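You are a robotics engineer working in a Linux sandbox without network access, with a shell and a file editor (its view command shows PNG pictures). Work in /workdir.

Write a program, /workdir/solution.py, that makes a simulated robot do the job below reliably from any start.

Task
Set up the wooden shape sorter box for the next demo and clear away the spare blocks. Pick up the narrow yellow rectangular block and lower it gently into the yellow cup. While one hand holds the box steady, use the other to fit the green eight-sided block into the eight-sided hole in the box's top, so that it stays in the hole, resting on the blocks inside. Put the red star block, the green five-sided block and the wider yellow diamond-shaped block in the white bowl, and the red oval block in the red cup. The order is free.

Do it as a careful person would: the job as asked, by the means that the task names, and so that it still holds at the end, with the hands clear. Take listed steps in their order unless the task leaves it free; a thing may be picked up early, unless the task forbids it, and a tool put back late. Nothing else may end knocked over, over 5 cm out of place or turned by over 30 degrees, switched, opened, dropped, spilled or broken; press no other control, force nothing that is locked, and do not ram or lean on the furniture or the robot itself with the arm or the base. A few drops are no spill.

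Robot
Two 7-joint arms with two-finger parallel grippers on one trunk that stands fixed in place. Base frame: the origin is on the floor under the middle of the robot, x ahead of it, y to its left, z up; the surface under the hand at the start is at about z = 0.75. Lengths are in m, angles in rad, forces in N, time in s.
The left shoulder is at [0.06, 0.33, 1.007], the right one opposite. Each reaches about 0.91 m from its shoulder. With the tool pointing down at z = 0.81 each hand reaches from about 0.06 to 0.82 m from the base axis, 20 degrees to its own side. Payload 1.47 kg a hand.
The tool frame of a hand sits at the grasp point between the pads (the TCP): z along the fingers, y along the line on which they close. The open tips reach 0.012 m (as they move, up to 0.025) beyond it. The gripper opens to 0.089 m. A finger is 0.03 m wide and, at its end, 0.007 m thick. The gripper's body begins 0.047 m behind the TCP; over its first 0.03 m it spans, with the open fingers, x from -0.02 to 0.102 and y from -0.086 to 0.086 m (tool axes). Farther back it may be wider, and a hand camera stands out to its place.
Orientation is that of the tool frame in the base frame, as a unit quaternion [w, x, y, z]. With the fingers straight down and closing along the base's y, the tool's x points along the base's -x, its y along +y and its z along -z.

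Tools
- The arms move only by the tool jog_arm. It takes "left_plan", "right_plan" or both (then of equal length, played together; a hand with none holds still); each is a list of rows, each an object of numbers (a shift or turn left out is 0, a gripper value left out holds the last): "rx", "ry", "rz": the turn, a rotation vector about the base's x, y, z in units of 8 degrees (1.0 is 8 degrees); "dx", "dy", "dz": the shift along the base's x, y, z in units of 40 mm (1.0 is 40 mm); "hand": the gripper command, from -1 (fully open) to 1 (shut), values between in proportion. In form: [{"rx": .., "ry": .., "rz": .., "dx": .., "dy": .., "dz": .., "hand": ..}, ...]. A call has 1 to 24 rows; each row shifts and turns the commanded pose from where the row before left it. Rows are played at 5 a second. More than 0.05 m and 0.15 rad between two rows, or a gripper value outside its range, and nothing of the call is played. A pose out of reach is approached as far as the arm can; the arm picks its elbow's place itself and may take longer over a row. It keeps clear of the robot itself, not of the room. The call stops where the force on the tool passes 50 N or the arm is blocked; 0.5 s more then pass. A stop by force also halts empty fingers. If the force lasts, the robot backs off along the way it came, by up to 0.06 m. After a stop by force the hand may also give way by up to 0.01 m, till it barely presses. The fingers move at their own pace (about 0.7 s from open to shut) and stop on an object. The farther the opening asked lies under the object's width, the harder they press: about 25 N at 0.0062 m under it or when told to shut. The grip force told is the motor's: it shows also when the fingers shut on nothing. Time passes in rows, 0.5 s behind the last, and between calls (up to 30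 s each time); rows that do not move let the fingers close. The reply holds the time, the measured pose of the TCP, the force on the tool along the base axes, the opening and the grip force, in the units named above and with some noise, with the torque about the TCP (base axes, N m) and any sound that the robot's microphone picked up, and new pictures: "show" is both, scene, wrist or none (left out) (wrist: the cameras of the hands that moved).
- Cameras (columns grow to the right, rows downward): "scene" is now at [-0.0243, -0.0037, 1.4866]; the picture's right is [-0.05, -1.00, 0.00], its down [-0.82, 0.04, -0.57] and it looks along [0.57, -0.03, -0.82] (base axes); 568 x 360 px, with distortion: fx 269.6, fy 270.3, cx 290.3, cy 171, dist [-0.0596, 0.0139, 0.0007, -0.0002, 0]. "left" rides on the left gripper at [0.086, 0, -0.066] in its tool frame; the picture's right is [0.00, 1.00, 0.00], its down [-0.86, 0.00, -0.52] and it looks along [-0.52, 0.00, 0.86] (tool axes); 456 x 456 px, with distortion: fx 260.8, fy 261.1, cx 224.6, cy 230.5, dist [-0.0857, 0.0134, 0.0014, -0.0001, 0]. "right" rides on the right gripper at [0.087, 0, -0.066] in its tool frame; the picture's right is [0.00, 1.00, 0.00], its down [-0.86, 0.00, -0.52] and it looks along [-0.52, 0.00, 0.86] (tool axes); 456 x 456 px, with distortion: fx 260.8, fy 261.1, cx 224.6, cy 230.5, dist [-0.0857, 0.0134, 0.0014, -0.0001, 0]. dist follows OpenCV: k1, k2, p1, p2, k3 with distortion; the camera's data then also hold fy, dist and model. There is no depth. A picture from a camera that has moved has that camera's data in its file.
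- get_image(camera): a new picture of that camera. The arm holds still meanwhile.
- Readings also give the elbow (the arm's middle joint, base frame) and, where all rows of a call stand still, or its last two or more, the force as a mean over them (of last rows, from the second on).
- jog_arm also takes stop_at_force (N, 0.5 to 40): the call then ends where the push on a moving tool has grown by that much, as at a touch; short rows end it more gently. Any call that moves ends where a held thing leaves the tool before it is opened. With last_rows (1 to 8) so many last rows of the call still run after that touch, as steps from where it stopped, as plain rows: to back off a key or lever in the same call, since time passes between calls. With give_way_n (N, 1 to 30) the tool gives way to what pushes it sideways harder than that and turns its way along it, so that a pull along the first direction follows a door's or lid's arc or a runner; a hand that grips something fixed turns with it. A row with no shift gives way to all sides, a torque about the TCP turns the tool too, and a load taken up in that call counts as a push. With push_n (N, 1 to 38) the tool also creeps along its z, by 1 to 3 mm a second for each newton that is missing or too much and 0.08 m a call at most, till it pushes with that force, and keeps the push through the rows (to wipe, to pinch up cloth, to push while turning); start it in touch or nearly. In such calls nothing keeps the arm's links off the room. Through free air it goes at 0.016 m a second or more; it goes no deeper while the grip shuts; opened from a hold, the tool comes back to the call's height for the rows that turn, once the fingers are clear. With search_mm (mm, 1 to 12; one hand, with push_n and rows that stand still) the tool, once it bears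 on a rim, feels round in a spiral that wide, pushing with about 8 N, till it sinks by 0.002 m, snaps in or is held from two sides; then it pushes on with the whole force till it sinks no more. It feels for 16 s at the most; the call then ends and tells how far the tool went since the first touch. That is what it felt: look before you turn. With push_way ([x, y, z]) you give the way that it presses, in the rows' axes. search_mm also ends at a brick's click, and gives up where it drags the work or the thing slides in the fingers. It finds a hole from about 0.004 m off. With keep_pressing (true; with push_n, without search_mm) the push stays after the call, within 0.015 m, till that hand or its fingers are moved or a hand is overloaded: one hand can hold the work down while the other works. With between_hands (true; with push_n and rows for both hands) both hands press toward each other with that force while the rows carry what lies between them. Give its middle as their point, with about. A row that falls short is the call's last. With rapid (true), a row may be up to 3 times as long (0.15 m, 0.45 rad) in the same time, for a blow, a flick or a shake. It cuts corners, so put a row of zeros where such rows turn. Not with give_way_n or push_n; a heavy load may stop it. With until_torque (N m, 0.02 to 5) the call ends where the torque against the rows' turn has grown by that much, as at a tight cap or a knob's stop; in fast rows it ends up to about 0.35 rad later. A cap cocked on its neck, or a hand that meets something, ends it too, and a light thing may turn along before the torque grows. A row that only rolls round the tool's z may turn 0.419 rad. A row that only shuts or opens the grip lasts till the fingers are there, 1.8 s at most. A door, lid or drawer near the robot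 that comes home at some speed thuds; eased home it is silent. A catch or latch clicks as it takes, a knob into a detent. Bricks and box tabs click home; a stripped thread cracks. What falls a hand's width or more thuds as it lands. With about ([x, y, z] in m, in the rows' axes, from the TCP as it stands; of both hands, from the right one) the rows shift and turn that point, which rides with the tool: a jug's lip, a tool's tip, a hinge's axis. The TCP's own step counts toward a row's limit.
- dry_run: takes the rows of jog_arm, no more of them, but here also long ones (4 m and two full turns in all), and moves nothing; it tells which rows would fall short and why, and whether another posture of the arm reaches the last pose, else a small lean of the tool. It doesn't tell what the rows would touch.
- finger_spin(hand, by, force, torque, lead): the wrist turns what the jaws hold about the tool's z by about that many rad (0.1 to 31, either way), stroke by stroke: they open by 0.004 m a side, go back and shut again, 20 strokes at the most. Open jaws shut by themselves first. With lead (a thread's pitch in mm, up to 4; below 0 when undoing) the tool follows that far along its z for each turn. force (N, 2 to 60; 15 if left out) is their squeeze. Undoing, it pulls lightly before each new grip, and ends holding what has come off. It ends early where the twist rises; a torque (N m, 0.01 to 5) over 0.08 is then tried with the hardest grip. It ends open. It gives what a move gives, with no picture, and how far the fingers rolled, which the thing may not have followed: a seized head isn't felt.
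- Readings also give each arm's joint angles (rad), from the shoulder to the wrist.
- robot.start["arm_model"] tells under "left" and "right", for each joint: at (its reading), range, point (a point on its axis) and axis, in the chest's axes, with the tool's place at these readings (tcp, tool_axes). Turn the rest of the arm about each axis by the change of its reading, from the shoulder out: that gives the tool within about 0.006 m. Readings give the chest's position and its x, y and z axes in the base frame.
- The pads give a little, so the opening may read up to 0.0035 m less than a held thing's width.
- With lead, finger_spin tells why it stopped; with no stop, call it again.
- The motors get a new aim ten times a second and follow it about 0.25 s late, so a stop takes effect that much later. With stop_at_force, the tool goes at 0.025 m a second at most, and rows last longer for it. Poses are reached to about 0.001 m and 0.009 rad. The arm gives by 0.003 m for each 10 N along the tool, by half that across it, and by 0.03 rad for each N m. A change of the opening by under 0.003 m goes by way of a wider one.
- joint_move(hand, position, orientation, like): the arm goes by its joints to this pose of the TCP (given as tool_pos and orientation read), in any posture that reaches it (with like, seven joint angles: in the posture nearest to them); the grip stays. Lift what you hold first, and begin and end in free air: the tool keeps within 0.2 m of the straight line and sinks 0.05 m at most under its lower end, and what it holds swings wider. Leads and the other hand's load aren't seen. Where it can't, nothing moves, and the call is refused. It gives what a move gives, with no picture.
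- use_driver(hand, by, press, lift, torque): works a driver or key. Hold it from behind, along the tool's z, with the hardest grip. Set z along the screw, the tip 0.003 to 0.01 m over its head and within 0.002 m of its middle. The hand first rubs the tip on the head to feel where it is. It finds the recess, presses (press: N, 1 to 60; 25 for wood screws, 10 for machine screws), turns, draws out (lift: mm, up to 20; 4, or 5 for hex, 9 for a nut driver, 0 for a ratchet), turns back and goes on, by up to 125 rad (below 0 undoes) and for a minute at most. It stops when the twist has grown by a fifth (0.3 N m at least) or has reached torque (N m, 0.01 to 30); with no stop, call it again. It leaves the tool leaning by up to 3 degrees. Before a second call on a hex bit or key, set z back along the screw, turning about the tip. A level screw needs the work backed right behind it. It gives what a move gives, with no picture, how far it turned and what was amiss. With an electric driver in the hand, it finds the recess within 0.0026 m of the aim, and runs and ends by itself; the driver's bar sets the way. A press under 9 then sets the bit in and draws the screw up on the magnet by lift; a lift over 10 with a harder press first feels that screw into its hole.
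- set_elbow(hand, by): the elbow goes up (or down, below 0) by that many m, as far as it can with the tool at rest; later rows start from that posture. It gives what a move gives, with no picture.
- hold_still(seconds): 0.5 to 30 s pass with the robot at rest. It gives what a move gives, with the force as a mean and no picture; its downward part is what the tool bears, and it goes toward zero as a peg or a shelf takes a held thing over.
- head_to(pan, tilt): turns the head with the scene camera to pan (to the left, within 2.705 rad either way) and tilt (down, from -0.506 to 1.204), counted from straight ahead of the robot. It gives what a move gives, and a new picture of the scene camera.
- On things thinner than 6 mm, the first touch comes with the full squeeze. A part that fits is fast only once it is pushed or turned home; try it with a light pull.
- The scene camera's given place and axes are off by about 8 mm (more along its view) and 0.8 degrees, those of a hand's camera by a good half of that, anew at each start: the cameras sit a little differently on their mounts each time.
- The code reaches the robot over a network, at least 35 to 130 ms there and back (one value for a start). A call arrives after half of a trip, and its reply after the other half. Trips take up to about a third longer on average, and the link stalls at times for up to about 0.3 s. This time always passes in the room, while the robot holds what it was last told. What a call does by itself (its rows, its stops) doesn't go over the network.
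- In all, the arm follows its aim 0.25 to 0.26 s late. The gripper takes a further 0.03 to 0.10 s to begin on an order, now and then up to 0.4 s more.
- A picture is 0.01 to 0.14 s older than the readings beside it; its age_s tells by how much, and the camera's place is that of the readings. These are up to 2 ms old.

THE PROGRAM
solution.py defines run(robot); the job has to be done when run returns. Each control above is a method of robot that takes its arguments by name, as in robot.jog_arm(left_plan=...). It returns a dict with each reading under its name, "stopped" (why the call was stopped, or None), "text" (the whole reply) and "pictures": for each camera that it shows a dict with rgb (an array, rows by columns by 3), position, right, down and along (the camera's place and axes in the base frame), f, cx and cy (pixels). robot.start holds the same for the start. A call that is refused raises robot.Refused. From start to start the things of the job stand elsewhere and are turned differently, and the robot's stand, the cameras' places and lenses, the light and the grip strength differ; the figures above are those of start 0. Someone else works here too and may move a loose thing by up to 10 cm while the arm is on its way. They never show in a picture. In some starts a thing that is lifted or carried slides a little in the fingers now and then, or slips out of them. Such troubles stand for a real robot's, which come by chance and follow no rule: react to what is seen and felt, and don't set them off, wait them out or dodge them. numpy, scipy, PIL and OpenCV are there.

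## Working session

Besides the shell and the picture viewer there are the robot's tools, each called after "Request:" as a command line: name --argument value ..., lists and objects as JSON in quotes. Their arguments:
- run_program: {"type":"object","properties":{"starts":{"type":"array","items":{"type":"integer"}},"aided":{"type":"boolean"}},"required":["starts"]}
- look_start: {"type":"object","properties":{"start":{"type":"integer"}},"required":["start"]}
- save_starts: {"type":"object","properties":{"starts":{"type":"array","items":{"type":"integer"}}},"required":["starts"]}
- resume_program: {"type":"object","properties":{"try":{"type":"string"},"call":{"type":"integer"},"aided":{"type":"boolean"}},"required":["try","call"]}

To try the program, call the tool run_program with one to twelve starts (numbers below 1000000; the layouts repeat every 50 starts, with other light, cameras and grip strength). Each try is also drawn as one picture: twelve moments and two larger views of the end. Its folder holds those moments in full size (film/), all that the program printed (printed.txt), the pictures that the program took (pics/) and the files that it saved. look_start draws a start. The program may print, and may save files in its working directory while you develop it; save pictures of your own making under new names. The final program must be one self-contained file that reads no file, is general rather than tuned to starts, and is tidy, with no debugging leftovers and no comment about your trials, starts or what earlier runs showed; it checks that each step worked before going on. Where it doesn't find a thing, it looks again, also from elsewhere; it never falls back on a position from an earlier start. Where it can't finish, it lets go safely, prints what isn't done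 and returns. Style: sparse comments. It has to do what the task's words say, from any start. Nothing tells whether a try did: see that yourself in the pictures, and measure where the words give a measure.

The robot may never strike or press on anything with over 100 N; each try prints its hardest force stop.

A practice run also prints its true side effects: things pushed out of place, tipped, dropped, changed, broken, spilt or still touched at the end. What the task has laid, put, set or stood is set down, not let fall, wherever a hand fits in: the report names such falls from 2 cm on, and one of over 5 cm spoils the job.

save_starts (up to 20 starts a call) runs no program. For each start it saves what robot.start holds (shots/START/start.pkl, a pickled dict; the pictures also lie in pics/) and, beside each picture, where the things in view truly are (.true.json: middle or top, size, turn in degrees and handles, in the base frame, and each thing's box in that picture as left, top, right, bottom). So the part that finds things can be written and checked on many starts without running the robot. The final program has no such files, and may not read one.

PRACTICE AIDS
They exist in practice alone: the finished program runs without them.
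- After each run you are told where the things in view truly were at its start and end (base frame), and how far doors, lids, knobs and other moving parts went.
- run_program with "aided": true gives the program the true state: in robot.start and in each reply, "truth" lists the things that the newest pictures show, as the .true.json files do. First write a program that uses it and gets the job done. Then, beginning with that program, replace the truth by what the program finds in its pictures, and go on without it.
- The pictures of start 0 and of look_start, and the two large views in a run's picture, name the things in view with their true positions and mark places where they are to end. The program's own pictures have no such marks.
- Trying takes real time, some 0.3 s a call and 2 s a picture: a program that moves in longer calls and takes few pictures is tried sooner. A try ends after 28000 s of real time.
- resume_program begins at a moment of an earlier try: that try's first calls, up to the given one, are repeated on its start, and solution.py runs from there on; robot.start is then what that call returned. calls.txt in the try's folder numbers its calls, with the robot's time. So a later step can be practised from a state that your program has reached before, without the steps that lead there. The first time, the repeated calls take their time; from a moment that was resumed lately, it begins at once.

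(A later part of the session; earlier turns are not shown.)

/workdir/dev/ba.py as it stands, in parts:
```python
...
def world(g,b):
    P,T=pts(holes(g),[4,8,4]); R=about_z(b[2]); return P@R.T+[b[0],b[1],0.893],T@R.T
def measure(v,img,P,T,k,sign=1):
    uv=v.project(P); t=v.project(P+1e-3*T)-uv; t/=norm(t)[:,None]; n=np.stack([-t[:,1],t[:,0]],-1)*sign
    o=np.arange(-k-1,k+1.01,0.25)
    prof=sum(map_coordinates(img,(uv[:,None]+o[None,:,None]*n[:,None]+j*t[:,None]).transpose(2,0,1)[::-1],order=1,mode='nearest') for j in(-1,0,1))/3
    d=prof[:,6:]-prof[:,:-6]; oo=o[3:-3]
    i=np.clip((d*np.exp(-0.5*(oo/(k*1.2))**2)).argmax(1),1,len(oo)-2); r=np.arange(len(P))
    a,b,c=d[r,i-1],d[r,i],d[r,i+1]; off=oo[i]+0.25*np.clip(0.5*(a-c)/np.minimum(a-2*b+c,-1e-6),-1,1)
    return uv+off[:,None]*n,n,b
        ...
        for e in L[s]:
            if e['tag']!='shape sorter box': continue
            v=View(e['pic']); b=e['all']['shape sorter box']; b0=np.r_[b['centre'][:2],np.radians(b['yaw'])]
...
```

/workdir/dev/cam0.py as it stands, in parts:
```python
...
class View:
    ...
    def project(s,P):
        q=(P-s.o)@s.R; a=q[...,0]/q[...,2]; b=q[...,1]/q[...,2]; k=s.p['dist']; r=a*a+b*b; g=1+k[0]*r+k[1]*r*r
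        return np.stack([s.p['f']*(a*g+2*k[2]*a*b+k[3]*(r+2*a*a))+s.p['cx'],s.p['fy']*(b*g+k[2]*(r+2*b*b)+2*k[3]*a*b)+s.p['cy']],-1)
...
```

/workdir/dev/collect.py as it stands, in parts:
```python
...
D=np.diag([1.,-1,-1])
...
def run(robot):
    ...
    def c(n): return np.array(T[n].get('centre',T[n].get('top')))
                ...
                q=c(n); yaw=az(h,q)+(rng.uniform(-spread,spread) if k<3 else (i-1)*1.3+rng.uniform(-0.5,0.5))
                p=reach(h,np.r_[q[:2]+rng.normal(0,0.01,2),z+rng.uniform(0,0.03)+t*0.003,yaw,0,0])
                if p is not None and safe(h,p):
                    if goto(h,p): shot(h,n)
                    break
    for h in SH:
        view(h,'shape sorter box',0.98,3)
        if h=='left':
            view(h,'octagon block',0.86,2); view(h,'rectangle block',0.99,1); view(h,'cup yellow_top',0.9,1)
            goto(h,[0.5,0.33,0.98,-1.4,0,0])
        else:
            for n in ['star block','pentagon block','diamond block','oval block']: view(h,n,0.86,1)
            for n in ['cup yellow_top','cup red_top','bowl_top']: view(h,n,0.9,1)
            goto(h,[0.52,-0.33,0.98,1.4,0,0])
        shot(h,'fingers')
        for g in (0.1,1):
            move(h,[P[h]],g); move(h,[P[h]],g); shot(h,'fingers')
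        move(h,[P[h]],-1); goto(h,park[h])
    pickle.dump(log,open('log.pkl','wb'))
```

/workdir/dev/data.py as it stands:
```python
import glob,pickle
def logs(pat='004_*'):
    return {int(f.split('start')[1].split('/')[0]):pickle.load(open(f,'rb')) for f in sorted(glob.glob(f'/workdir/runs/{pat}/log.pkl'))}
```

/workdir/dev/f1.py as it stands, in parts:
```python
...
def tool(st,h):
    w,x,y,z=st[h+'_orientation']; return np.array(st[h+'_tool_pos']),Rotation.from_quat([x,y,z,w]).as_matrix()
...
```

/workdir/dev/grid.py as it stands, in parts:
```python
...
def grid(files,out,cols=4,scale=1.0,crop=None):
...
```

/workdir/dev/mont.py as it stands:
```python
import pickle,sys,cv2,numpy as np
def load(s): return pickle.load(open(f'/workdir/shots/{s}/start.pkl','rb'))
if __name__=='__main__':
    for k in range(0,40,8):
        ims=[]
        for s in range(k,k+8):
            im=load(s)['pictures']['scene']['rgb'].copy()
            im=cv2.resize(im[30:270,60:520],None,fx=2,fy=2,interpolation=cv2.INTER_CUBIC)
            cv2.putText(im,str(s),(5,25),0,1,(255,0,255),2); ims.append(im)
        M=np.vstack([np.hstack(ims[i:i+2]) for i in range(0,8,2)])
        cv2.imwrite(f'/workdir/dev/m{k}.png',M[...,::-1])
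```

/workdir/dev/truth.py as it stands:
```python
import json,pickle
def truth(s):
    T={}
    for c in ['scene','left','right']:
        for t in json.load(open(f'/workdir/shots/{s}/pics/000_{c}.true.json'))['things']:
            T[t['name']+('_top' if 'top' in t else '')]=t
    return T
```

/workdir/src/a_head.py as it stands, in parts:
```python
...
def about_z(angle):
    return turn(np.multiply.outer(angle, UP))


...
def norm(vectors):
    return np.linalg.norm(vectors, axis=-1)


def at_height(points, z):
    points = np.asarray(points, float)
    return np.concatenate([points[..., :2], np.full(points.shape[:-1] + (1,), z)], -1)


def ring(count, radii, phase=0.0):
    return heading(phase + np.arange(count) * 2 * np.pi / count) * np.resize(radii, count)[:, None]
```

View /workdir/dev/g.png

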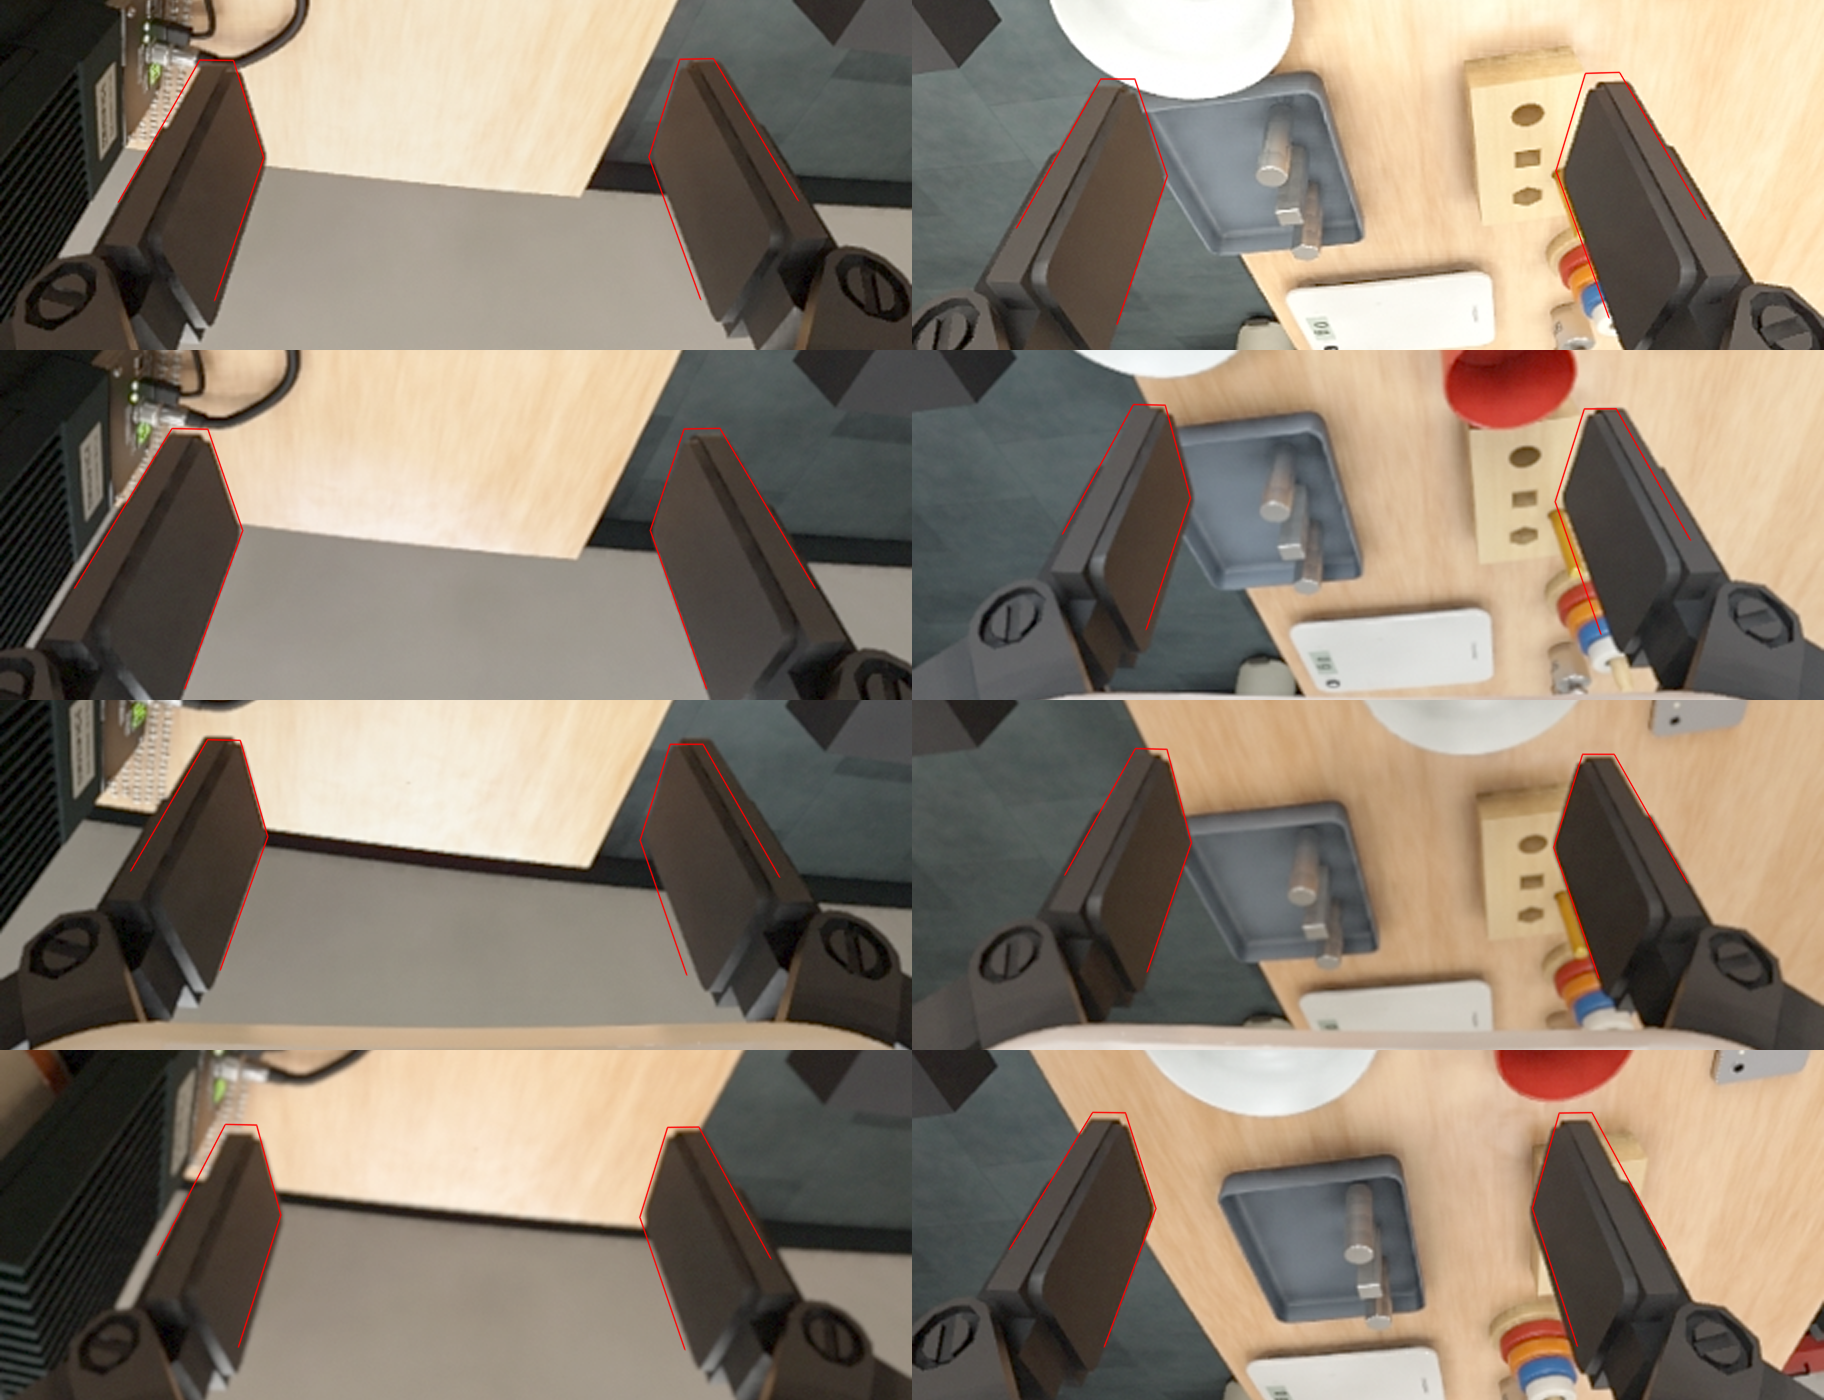

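```bash
cd /workdir; cat >> dev/ba.py <<'E'
    pickle.dump((obs,g),open('/workdir/dev/obs.pkl','wb'))
E
python3 dev/ba.py >/dev/null; cat > dev/ba2.py <<'E'
from ba import *
obs,g=pickle.load(open('/workdir/dev/obs.pkl','rb')); M=pickle.load(open('/workdir/dev/mounts.pkl','rb'))
for s in dict.fromkeys(o['s'] for o in obs):
    O=[o for o in obs if o['s']==s]; b0=O[0]['b0']; P,T=world(g,b0)
    one=[]
    for o in O:
        r=least_squares(lambda m:((View(o['pic'],m).project(P)-o['q'])*o['n']).sum(1)[o['ok']],np.zeros(6)); one.append(r.fun.std())
    def res(x,lens):
        P,T=world(g,x[:3]); out=[]
        for o in O:
            m=x[3:12] if o['cam']=='left' else x[12:]
            p=dict(o['pic'])
            if lens: p['f']*=1+m[6]; p['fy']*=1+m[6]; p['cx']+=m[7]*260; p['cy']+=m[8]*260
            out.append(((View(p,m[:6]).project(P)-o['q'])*o['n']).sum(1)[o['ok']])
        return np.r_[np.concatenate(out),(x[:3]-b0)/[.0005,.0005,.005]*0.5,x[3:]/np.tile([.005]*3+[.008]*3+[.02]*3,2)*0.5]
    r=[least_squares(res,np.r_[b0,np.zeros(18)],args=(l,)) for l in (0,1)]
    print(s,np.round(one,2),[x.fun.std().round(2) for x in r],np.round(r[1].x[[9,10,11,18,19,20]]*1000))
E
cd dev; python3 ba2.py
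```

```text
1 [0.23 0.19 0.18 0.25 0.24 0.31] [np.float64(0.31), np.float64(0.3)] [-14.  -3.  -4.   2.  -5.  -0.]
11 [0.26 0.27 0.32 0.19 0.38 0.29] [np.float64(0.37), np.float64(0.37)] [ -4.  10.   5.  -3.  -2. -12.]
13 [0.21 0.2  0.18 0.26 0.25 0.28] [np.float64(0.4), np.float64(0.39)] [ -4. -18.   4.   2.   5.   4.]
20 [0.18 0.21 0.24 0.2  0.27 0.39] [np.float64(0.4), np.float64(0.39)] [  4.  -1.   7. -35.  13. -21.]
25 [0.2  0.26 0.19 0.24 0.24 0.25] [np.float64(0.38), np.float64(0.38)] [  1.   1. -11.   3.  -2.  -3.]
3 [0.3  0.23 0.25 0.21 0.25 0.22] [np.float64(0.36), np.float64(0.35)] [-11. -12.  -9.  -2. -10.  12.]
32 [0.25 0.22 0.4  0.21 0.23 0.4 ] [np.float64(0.47), np.float64(0.46)] [-21.   1. -12. -29.  -3. -16.]
4 [0.17 0.21 0.25 0.24 0.35 0.22] [np.float64(0.58), np.float64(0.58)] [ 11. -13.  -9.  -6.  -6.   9.]
7 [0.2  0.23 0.22 0.29 0.29 0.43] [np.float64(0.44), np.float64(0.41)] [ -4.  -2.  -1.  11. -21. -25.]
9 [0.31 0.2  0.28 0.18 0.32 0.24] [np.float64(0.59), np.float64(0.58)] [ 21.   5.  -7.   7.   6. -11.]
```

```bash
cd /workdir; cat > dev/f2.py <<'E'
from ba import *
from f1 import tool
L=logs(); M=pickle.load(open('/workdir/dev/mounts.pkl','rb'))
F0=np.array([.015,.007,.012,.012,.015,0.0])
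def fing(F,w):
    hx,t,zt,zi,hb,yi=F
    segs=[([hx,t,zt-.014],[hx,t,zt-.002],6),([hx,t-.001,zt],[hx,.0025,zt],4),([.011,yi,zi],[-.011,yi,zi],8),([-hb,yi,zi-.004],[-hb,yi,zi-.03],8)]
    P=[];T=[]
    for sg in(1,-1):
        for a,b,n in segs:
            a=np.array(a)+[0,w,0];b=np.array(b)+[0,w,0]
            P+=list(np.linspace(a,b,n)*[1,sg,1]); T+=[(b-a)/norm(b-a)*[1,sg,1]*sg]*n
    return np.array(P),np.array(T)
def toolpic(E,h):
    o=[];A=[]
    for e in E:
        p,R=tool(e['state'],h); v=View(e['pic']); o.append((v.o-p)@R); A.append(R.T@v.R)
    A=np.mean(A,0); return dict(E[0]['pic'],position=np.mean(o,0),right=A[:,0],down=A[:,1],along=A[:,2])
if __name__=='__main__':
  O={}
  for s in L:
    for h in ['left','right']:
        E=[e for e in L[s] if e['cam']==h and e['state'][h+'_opening']>0.085]
        pic=toolpic(E,h); w=np.mean([e['state'][h+'_opening'] for e in E])/2
        lum=cv2.GaussianBlur(np.sort([e['pic']['rgb'].astype('f').mean(2) for e in E],0)[-4:].mean(0),(0,0),0.6)
        P,T=fing(F0,w); m=M[s,h].copy()
        for k in(8,4,2):
            q,n,a=measure(View(pic,m),lum,P,T,k)
            m=least_squares(lambda m:np.r_[((View(pic,m).project(P)-q)*n).sum(1),m[:3]/.01,m[3:]/.01],m,loss='soft_l1').x
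        O[s,h]=(pic,w,q,n,a)
  print(np.round(a))
  r=least_squares(lambda F:np.r_[np.concatenate([((View(O[k][0],M[k]).project(fing(F,O[k][1])[0])-O[k][2])*O[k][3]).sum(1) for k in O]),(F-F0)/.002],F0)
  F=r.x; print(np.round(F*1000,2),r.fun.std())
  X=np.array([[0,0,.02],[0,0,.07],[0.03,0,.15]]); D=[]
  for k,(pic,w,q,n,a) in O.items():
    P,T=fing(F,w)
    r=least_squares(lambda m:np.r_[((View(pic,m).project(P)-q)*n).sum(1)/0.5,m[:3]/[.002,.002,.005],m[3:]/.007],np.zeros(6),loss='soft_l1')
    def err(m):
        vt=View(pic,M[k]); v=View(pic,m); d=((X-vt.o)@vt.R)@v.R.T; return (v.o+d*((X[:,2]-v.o[2])/d[:,2])[:,None]-X)[:,:2].ravel()*1000
    D.append(np.r_[err(np.zeros(6)),err(r.x)])
    print(k,round(w*2,4),(r.fun[:-6].std()/2).round(2),np.round(r.x*1000,1),np.round(M[k]*1000,1),np.round(err(r.x),1))
  print(np.round(np.sqrt(np.mean(np.square(D),0)),2))
E
cd dev; python3 f2.py
```

```text
[ 98. 100. 103. 102. 106.  99.  96.  99. 100. 102.  97.  95.  92.  89.
  88.  90.  91.  92.  87.  93.  93.  90. 100. 100. 101.  91. 109. 109.
 107.  96.  99.  97. 100.  99.  99. 102. 114. 122. 114. 116. 117. 116.
 112. 108. 108. 112. 114. 114. 101. 111. 101. 117.]
[28.71 -2.68 -4.13 -3.1  -3.9  -8.21] 2.100731783165415
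(1, 'left') 0.089 0.13 [-1.6  0.6  0.5 -8.2  2.1  4.9] [-0.7  0.9  1.1 -5.2 -3.8  2.5] [-0.3 -0.2 -0.2  0.1 -0.2  0.6]
(1, 'right') 0.0888 0.09 [ 0.2 -1.7  3.8 -1.7 -0.4  8.8] [ 0.3 -0.9  3.5  5.3  1.3 11.4] [ 0.  -0.2 -0.4 -0.3 -0.9 -0.6]
(11, 'left') 0.0888 0.1 [ 0.1 -1.2  6.8 -2.1  4.3 -2.9] [ 0.4 -0.5  8.1  3.   2.9  2.2] [-0.4  0.  -0.2 -0.1 -0.1 -0.3]
(11, 'right') 0.0889 0.1 [-2.9  1.1 -4.3 -4.  -2.5 -2.4] [ -2.1   0.9  -4.5  -4.7 -10.   -8.8] [-0.1 -0.1 -0.1  0.4 -0.1  1.3]
(13, 'left') 0.0887 0.07 [-2.1  6.1 -1.3 -1.1  3.4 -4.8] [ -0.7   4.2  -1.4 -15.8  -3.1  -7.6] [-0.1 -0.7  0.5 -0.3  1.5  0.2]
(13, 'right') 0.0888 0.07 [-1.7  1.  -6.4  0.3 -6.3 -5.7] [-1.7  0.6 -6.1 -3.8 -8.5 -9.8] [0.1 0.1 0.3 0.3 0.7 0.7]
(20, 'left') 0.0888 0.14 [ 2.1 -2.5  2.9  2.2  0.4 -2. ] [ 0.9 -1.5  2.4  8.6  4.6 13.1] [ 0.4  1.2 -0.1  0.6 -0.7 -0.6]
(20, 'right') 0.0887 0.06 [-0.7  2.   1.   2.6 -2.   4.6] [-0.4  0.7  0.8 -3.5 -2.8 -3.8] [-0.6 -0.4 -0.3 -0.2  0.1  0.4]
(25, 'left') 0.0886 0.1 [ 2.1 -1.6  0.9 -2.3  0.5 -0.6] [ 1.  -0.5  0.7  2.3  4.7  6. ] [ 0.9  0.8  0.5  0.4  0.  -0.2]
(25, 'right') 0.0887 0.07 [ -2.3   1.1  -0.8  -1.1   2.1 -11.4] [ -1.2   0.7   0.   -3.3  -5.6 -17. ] [-0.5 -0.3 -0.2  0.1  0.3  0.9]
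(3, 'left') 0.0888 0.16 [-2.6 -2.2 -6.8  9.6  1.4  6.9] [-1.3 -2.1 -7.3 10.2 -6.9 -3.9] [ 0.2 -0.7  0.  -0.1 -0.2  1.1]
(3, 'right') 0.0891 0.11 [ 3.  -0.8 -2.5 -0.5  3.1 -1.1] [ 2.4 -0.5 -1.9  2.6 11.1  0.8] [-0.4 -0.3 -0.3 -0.7 -0.3 -1.2]
(32, 'left') 0.0888 0.08 [-1.6 -0.9  3.9 -1.3  4.8 -7.5] [-0.3 -0.1  3.1  1.1 -1.2  0.7] [ 1.  -0.4  0.5 -0.3 -0.  -0.5]
(32, 'right') 0.0888 0.11 [ 1.4  1.7 -0.1  3.9 -2.1  1.6] [ 0.4  1.  -0.6 -4.6  1.7 -1.4] [0.6 0.5 0.8 0.4 1.1 0.4]
(4, 'left') 0.089 0.11 [-2.4  4.4  3.6 -5.3  5.3 -2.4] [ -0.8   3.4   5.2 -16.6  -3.4  -6.1] [-0.1 -0.7  0.9 -0.2  2.1  0.5]
(4, 'right') 0.0887 0.09 [-0.8 -3.9 -1.7  4.4  5.7  5.2] [ 0.1 -3.  -3.3 14.1  0.4 -7.3] [ 0.1 -0.6 -0.8 -0.1 -1.8  1. ]
(7, 'left') 0.0891 0.11 [-2.7 -1.1 -2.   1.7  1.4 -5.5] [ -1.4  -1.3  -3.6   6.2  -6.6 -10.4] [-0.4 -0.6 -1.  -0.1 -1.6  0.7]
(7, 'right') 0.0887 0.08 [-6.6  0.7 -3.3 -1.   0.7  0.6] [ -4.1   0.6  -3.3  -2.9 -15.7   1.1] [ 0.1 -0.4  0.2  0.3  0.3  1.1]
(9, 'left') 0.0887 0.11 [-0.6 -0.4 -0.6  6.9  6.8  2.7] [ 0.  -0.9 -1.2  4.8  0.1  3.7] [-0.   0.2 -0.1  0.5 -0.1  0.8]
(9, 'right') 0.0891 0.11 [ -2.3  -3.   -4.1  -0.9  -0.9 -12.3] [ -1.6  -1.8  -4.6   8.8  -7.8 -14.2] [ 0.2  0.1 -0.4  0.4 -1.1  0.9]
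[3.52 2.03 3.41 2.43 3.86 3.11 0.42 0.51 0.47 0.35 0.93 0.78]
```

```bash
cd /workdir/dev; sed -i 's|(F-F0)/.002\],F0)|(F-F0)/[1e-5,.002,.002,.002,.0002,.0002]],F0)|' f2.py; python3 f2.py | sed -n '5,9p;$p'; python3 - <<'E'
from ba import *
from f2 import *
# geometry of the closed / half closed fingers, rectified onto the plane x=+0.015 of the tool
ims=[]
for s,h in((11,'right'),(13,'right')):
    E=[e for e in L[s] if e['cam']==h]; pic=toolpic(E,h)
    for e in [e for e in E if e['tag']=='fingers']:
        v=View(pic,M[s,h]); Y,Z=np.meshgrid(np.arange(-0.075,0.075,0.00025),np.arange(0.035,-0.055,-0.00025))
        uv=v.project(np.stack([np.full_like(Y,.015),Y,Z],-1)).astype('f')
        im=cv2.remap((255*(e['pic']['rgb'][...,::-1]/255.)**.55).astype('uint8'),uv[...,0],uv[...,1],cv2.INTER_CUBIC)
        for y in range(20,600,40): im[:,y]=im[:,y]//2+[100,0,0] if y!=300 else (0,0,255)
        for z in range(20,360,40): im[z]=im[z]//2+[100,0,0] if z!=140 else (0,0,255)
        cv2.putText(im,str(e['state'][h+'_opening']),(5,15),0,.5,(255,0,255)); ims.append(im)
grid(ims,'g.png',3)
E
```

```text
[15.    7.2  10.58 10.29 13.74 -0.51] 2.3934736897107287
(1, 'left') 0.089 0.15 [-1.9  0.7  0.7 -9.4  1.5  5.2] [-0.7  0.9  1.1 -5.2 -3.8  2.5] [-0.5 -0.6 -0.5 -0.3 -0.6  0.1]
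(1, 'right') 0.0888 0.12 [ 0.3 -2.   4.5 -1.6 -0.9  8.9] [ 0.3 -0.9  3.5  5.3  1.3 11.4] [ 0.8 -0.2  0.1 -0.3 -0.7 -0.6]
(11, 'left') 0.0888 0.13 [ 0.2 -1.5  8.3 -3.6  4.4 -2.6] [ 0.4 -0.5  8.1  3.   2.9  2.2] [ 0.4  0.  -0.  -0.  -0.6 -0.3]
(11, 'right') 0.0889 0.1 [-3.6  1.2 -5.2 -4.4 -2.3 -2.3] [ -2.1   0.9  -4.5  -4.7 -10.   -8.8] [-0.7 -0.7 -0.4 -0.2 -0.1  0.6]
[3.52 2.03 3.41 2.43 3.86 3.11 0.95 0.9  0.51 0.54 0.55 0.45]
```

View /workdir/dev/g.png

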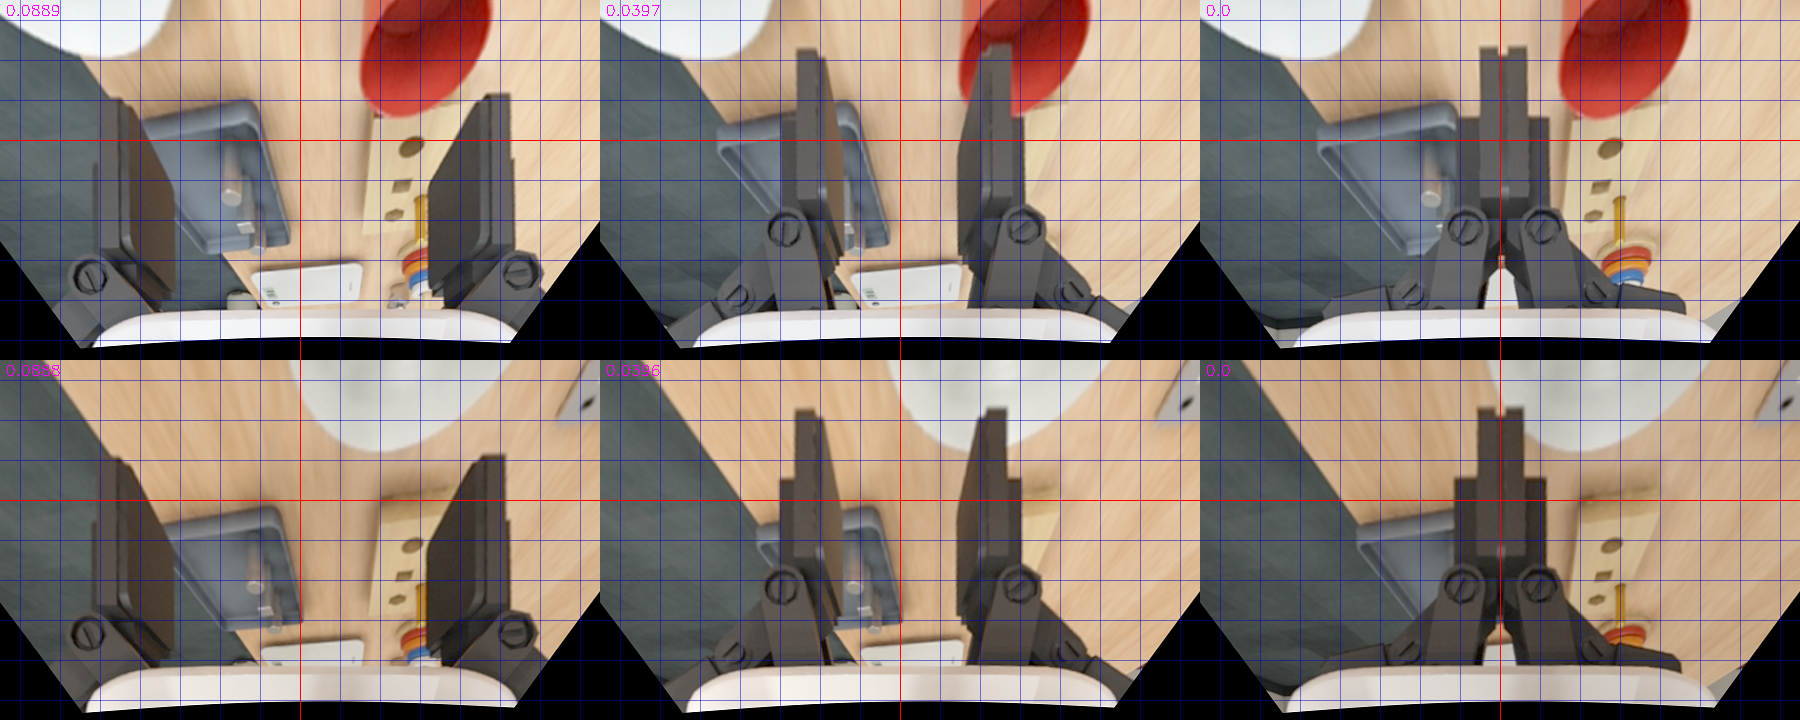

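```bash
cd /workdir/dev; cat > col.py <<'E'
from ba import *
from truth import truth
import mont
L=logs(); M=pickle.load(open('mounts.pkl','rb'))
SH={'rectangle block':ring(4,2**.5,np.pi/4)*[.012,.019],'octagon block':ring(8,.01786,np.pi/8),'star block':ring(10,[.0216,.0103],np.pi/2),'pentagon block':ring(5,.0195,np.pi/2),'diamond block':ring(4,[.0245,.02]),'oval block':ring(24,1)*[.0155,.0225],'shape sorter box':ring(4,2**.5,np.pi/4)*.07}
names=list(SH)+['cup yellow_top','cup red_top','bowl_top']
def labels(v,T):
    lab=np.full(v.rgb.shape[:2],-1,np.int16)
    def fill(P,val,grow):
        if ((P-v.o)@v.R[:,2]).min()<0.03: return
        q=(P-v.o)@v.R
        if np.abs(q[:,:2]/q[:,2:]).max()>1.6: return
        m=np.zeros(lab.shape,'uint8'); cv2.fillConvexPoly(m,cv2.convexHull(v.project(P).round().astype('i')),1)
        lab[cv2.dilate(m,np.ones((7,7),'uint8'))>0]=-1; lab[cv2.erode(m,np.ones((3,3),'uint8'))>0]=val
    for x in np.arange(.38,.95,.05):
        for y in np.arange(-.45,.28,.05):
            P=at_height(ring(4,.037,np.pi/4)+[x,y],.75); q=(P-v.o)@v.R
            if q[:,2].min()>0.03 and np.abs(q[:,:2]/q[:,2:]).max()<1.6: cv2.fillConvexPoly(lab,v.project(P).round().astype('i'),20)
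    items=[]
    for i,n in enumerate(names):
        if n not in T: continue
        t=T[n]; c=np.array(t.get('centre',t.get('top')))
        if n in SH:
            o=SH[n] if n!='star block' else SH[n]*0.7
            o=at_height(o,0)@about_z(np.radians(t['yaw'])).T+c; h=t['size'][2]/2; P=np.r_[o+h*UP,o-h*UP]
        else:
            r0,r1,h={'cup yellow_top':(.029,.035,.059),'cup red_top':(.033,.04,.062),'bowl_top':(.035,.069,.056)}[n]
            P=np.r_[at_height(ring(24,r0)+c[:2],.75),at_height(ring(24,r1)+c[:2],.75+h)]
        items.append((-norm(c-v.o)+(1 if n=='rectangle block' else 0),i,P))
    for _,i,P in sorted(items,key=lambda t:t[0]):
        fill(P,i,0)
        if names[i]=='shape sorter box': fill(P[:4],21,0)
    lab[250:]=-1
    return lab
if __name__=='__main__':
    X={}
    for s in L:
        for e in L[s]:
            if e['cam']=='scene' or e['tag']=='fingers': continue
            v=View(e['pic'],M[s,e['cam']]); lab=labels(v,L[s][-1]['all']); im=cv2.GaussianBlur(v.rgb,(0,0),0.8)
            for k in np.unique(lab):
                if k>=0:
                    p=im[lab==k]; X.setdefault(k,[]).append(p[np.random.permutation(len(p))[:600]])
    X={k:np.concatenate(x).astype('f') for k,x in X.items()}; pickle.dump(X,open('px.pkl','wb'))
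    ims=[]
    for k,p in X.items():
        hsv=cv2.cvtColor((p/255)[None],cv2.COLOR_RGB2HSV)[0]; h=(hsv[:,0]+20)%360
        im=np.zeros((300,440,3),'uint8')+128
        u=np.where(h<100,h*3,300+(h-100)*1.2).clip(0,439).astype(int); w=(299-hsv[:,1]*299).astype(int)
        im[w,u]=p[:,::-1]
        for a in range(0,80,10): im[:,(a+20)*3]=0; cv2.putText(im,str(a),((a+20)*3,298),0,.35,(0,0,0))
        im[::30]=0
        cv2.putText(im,(names+['']*10+['table','boxtop'])[k],(300,20),0,.5,(255,0,255)); ims.append(im)
    grid(ims,'g.png',4)
E
python3 col.py
```

```text
(no output)
```

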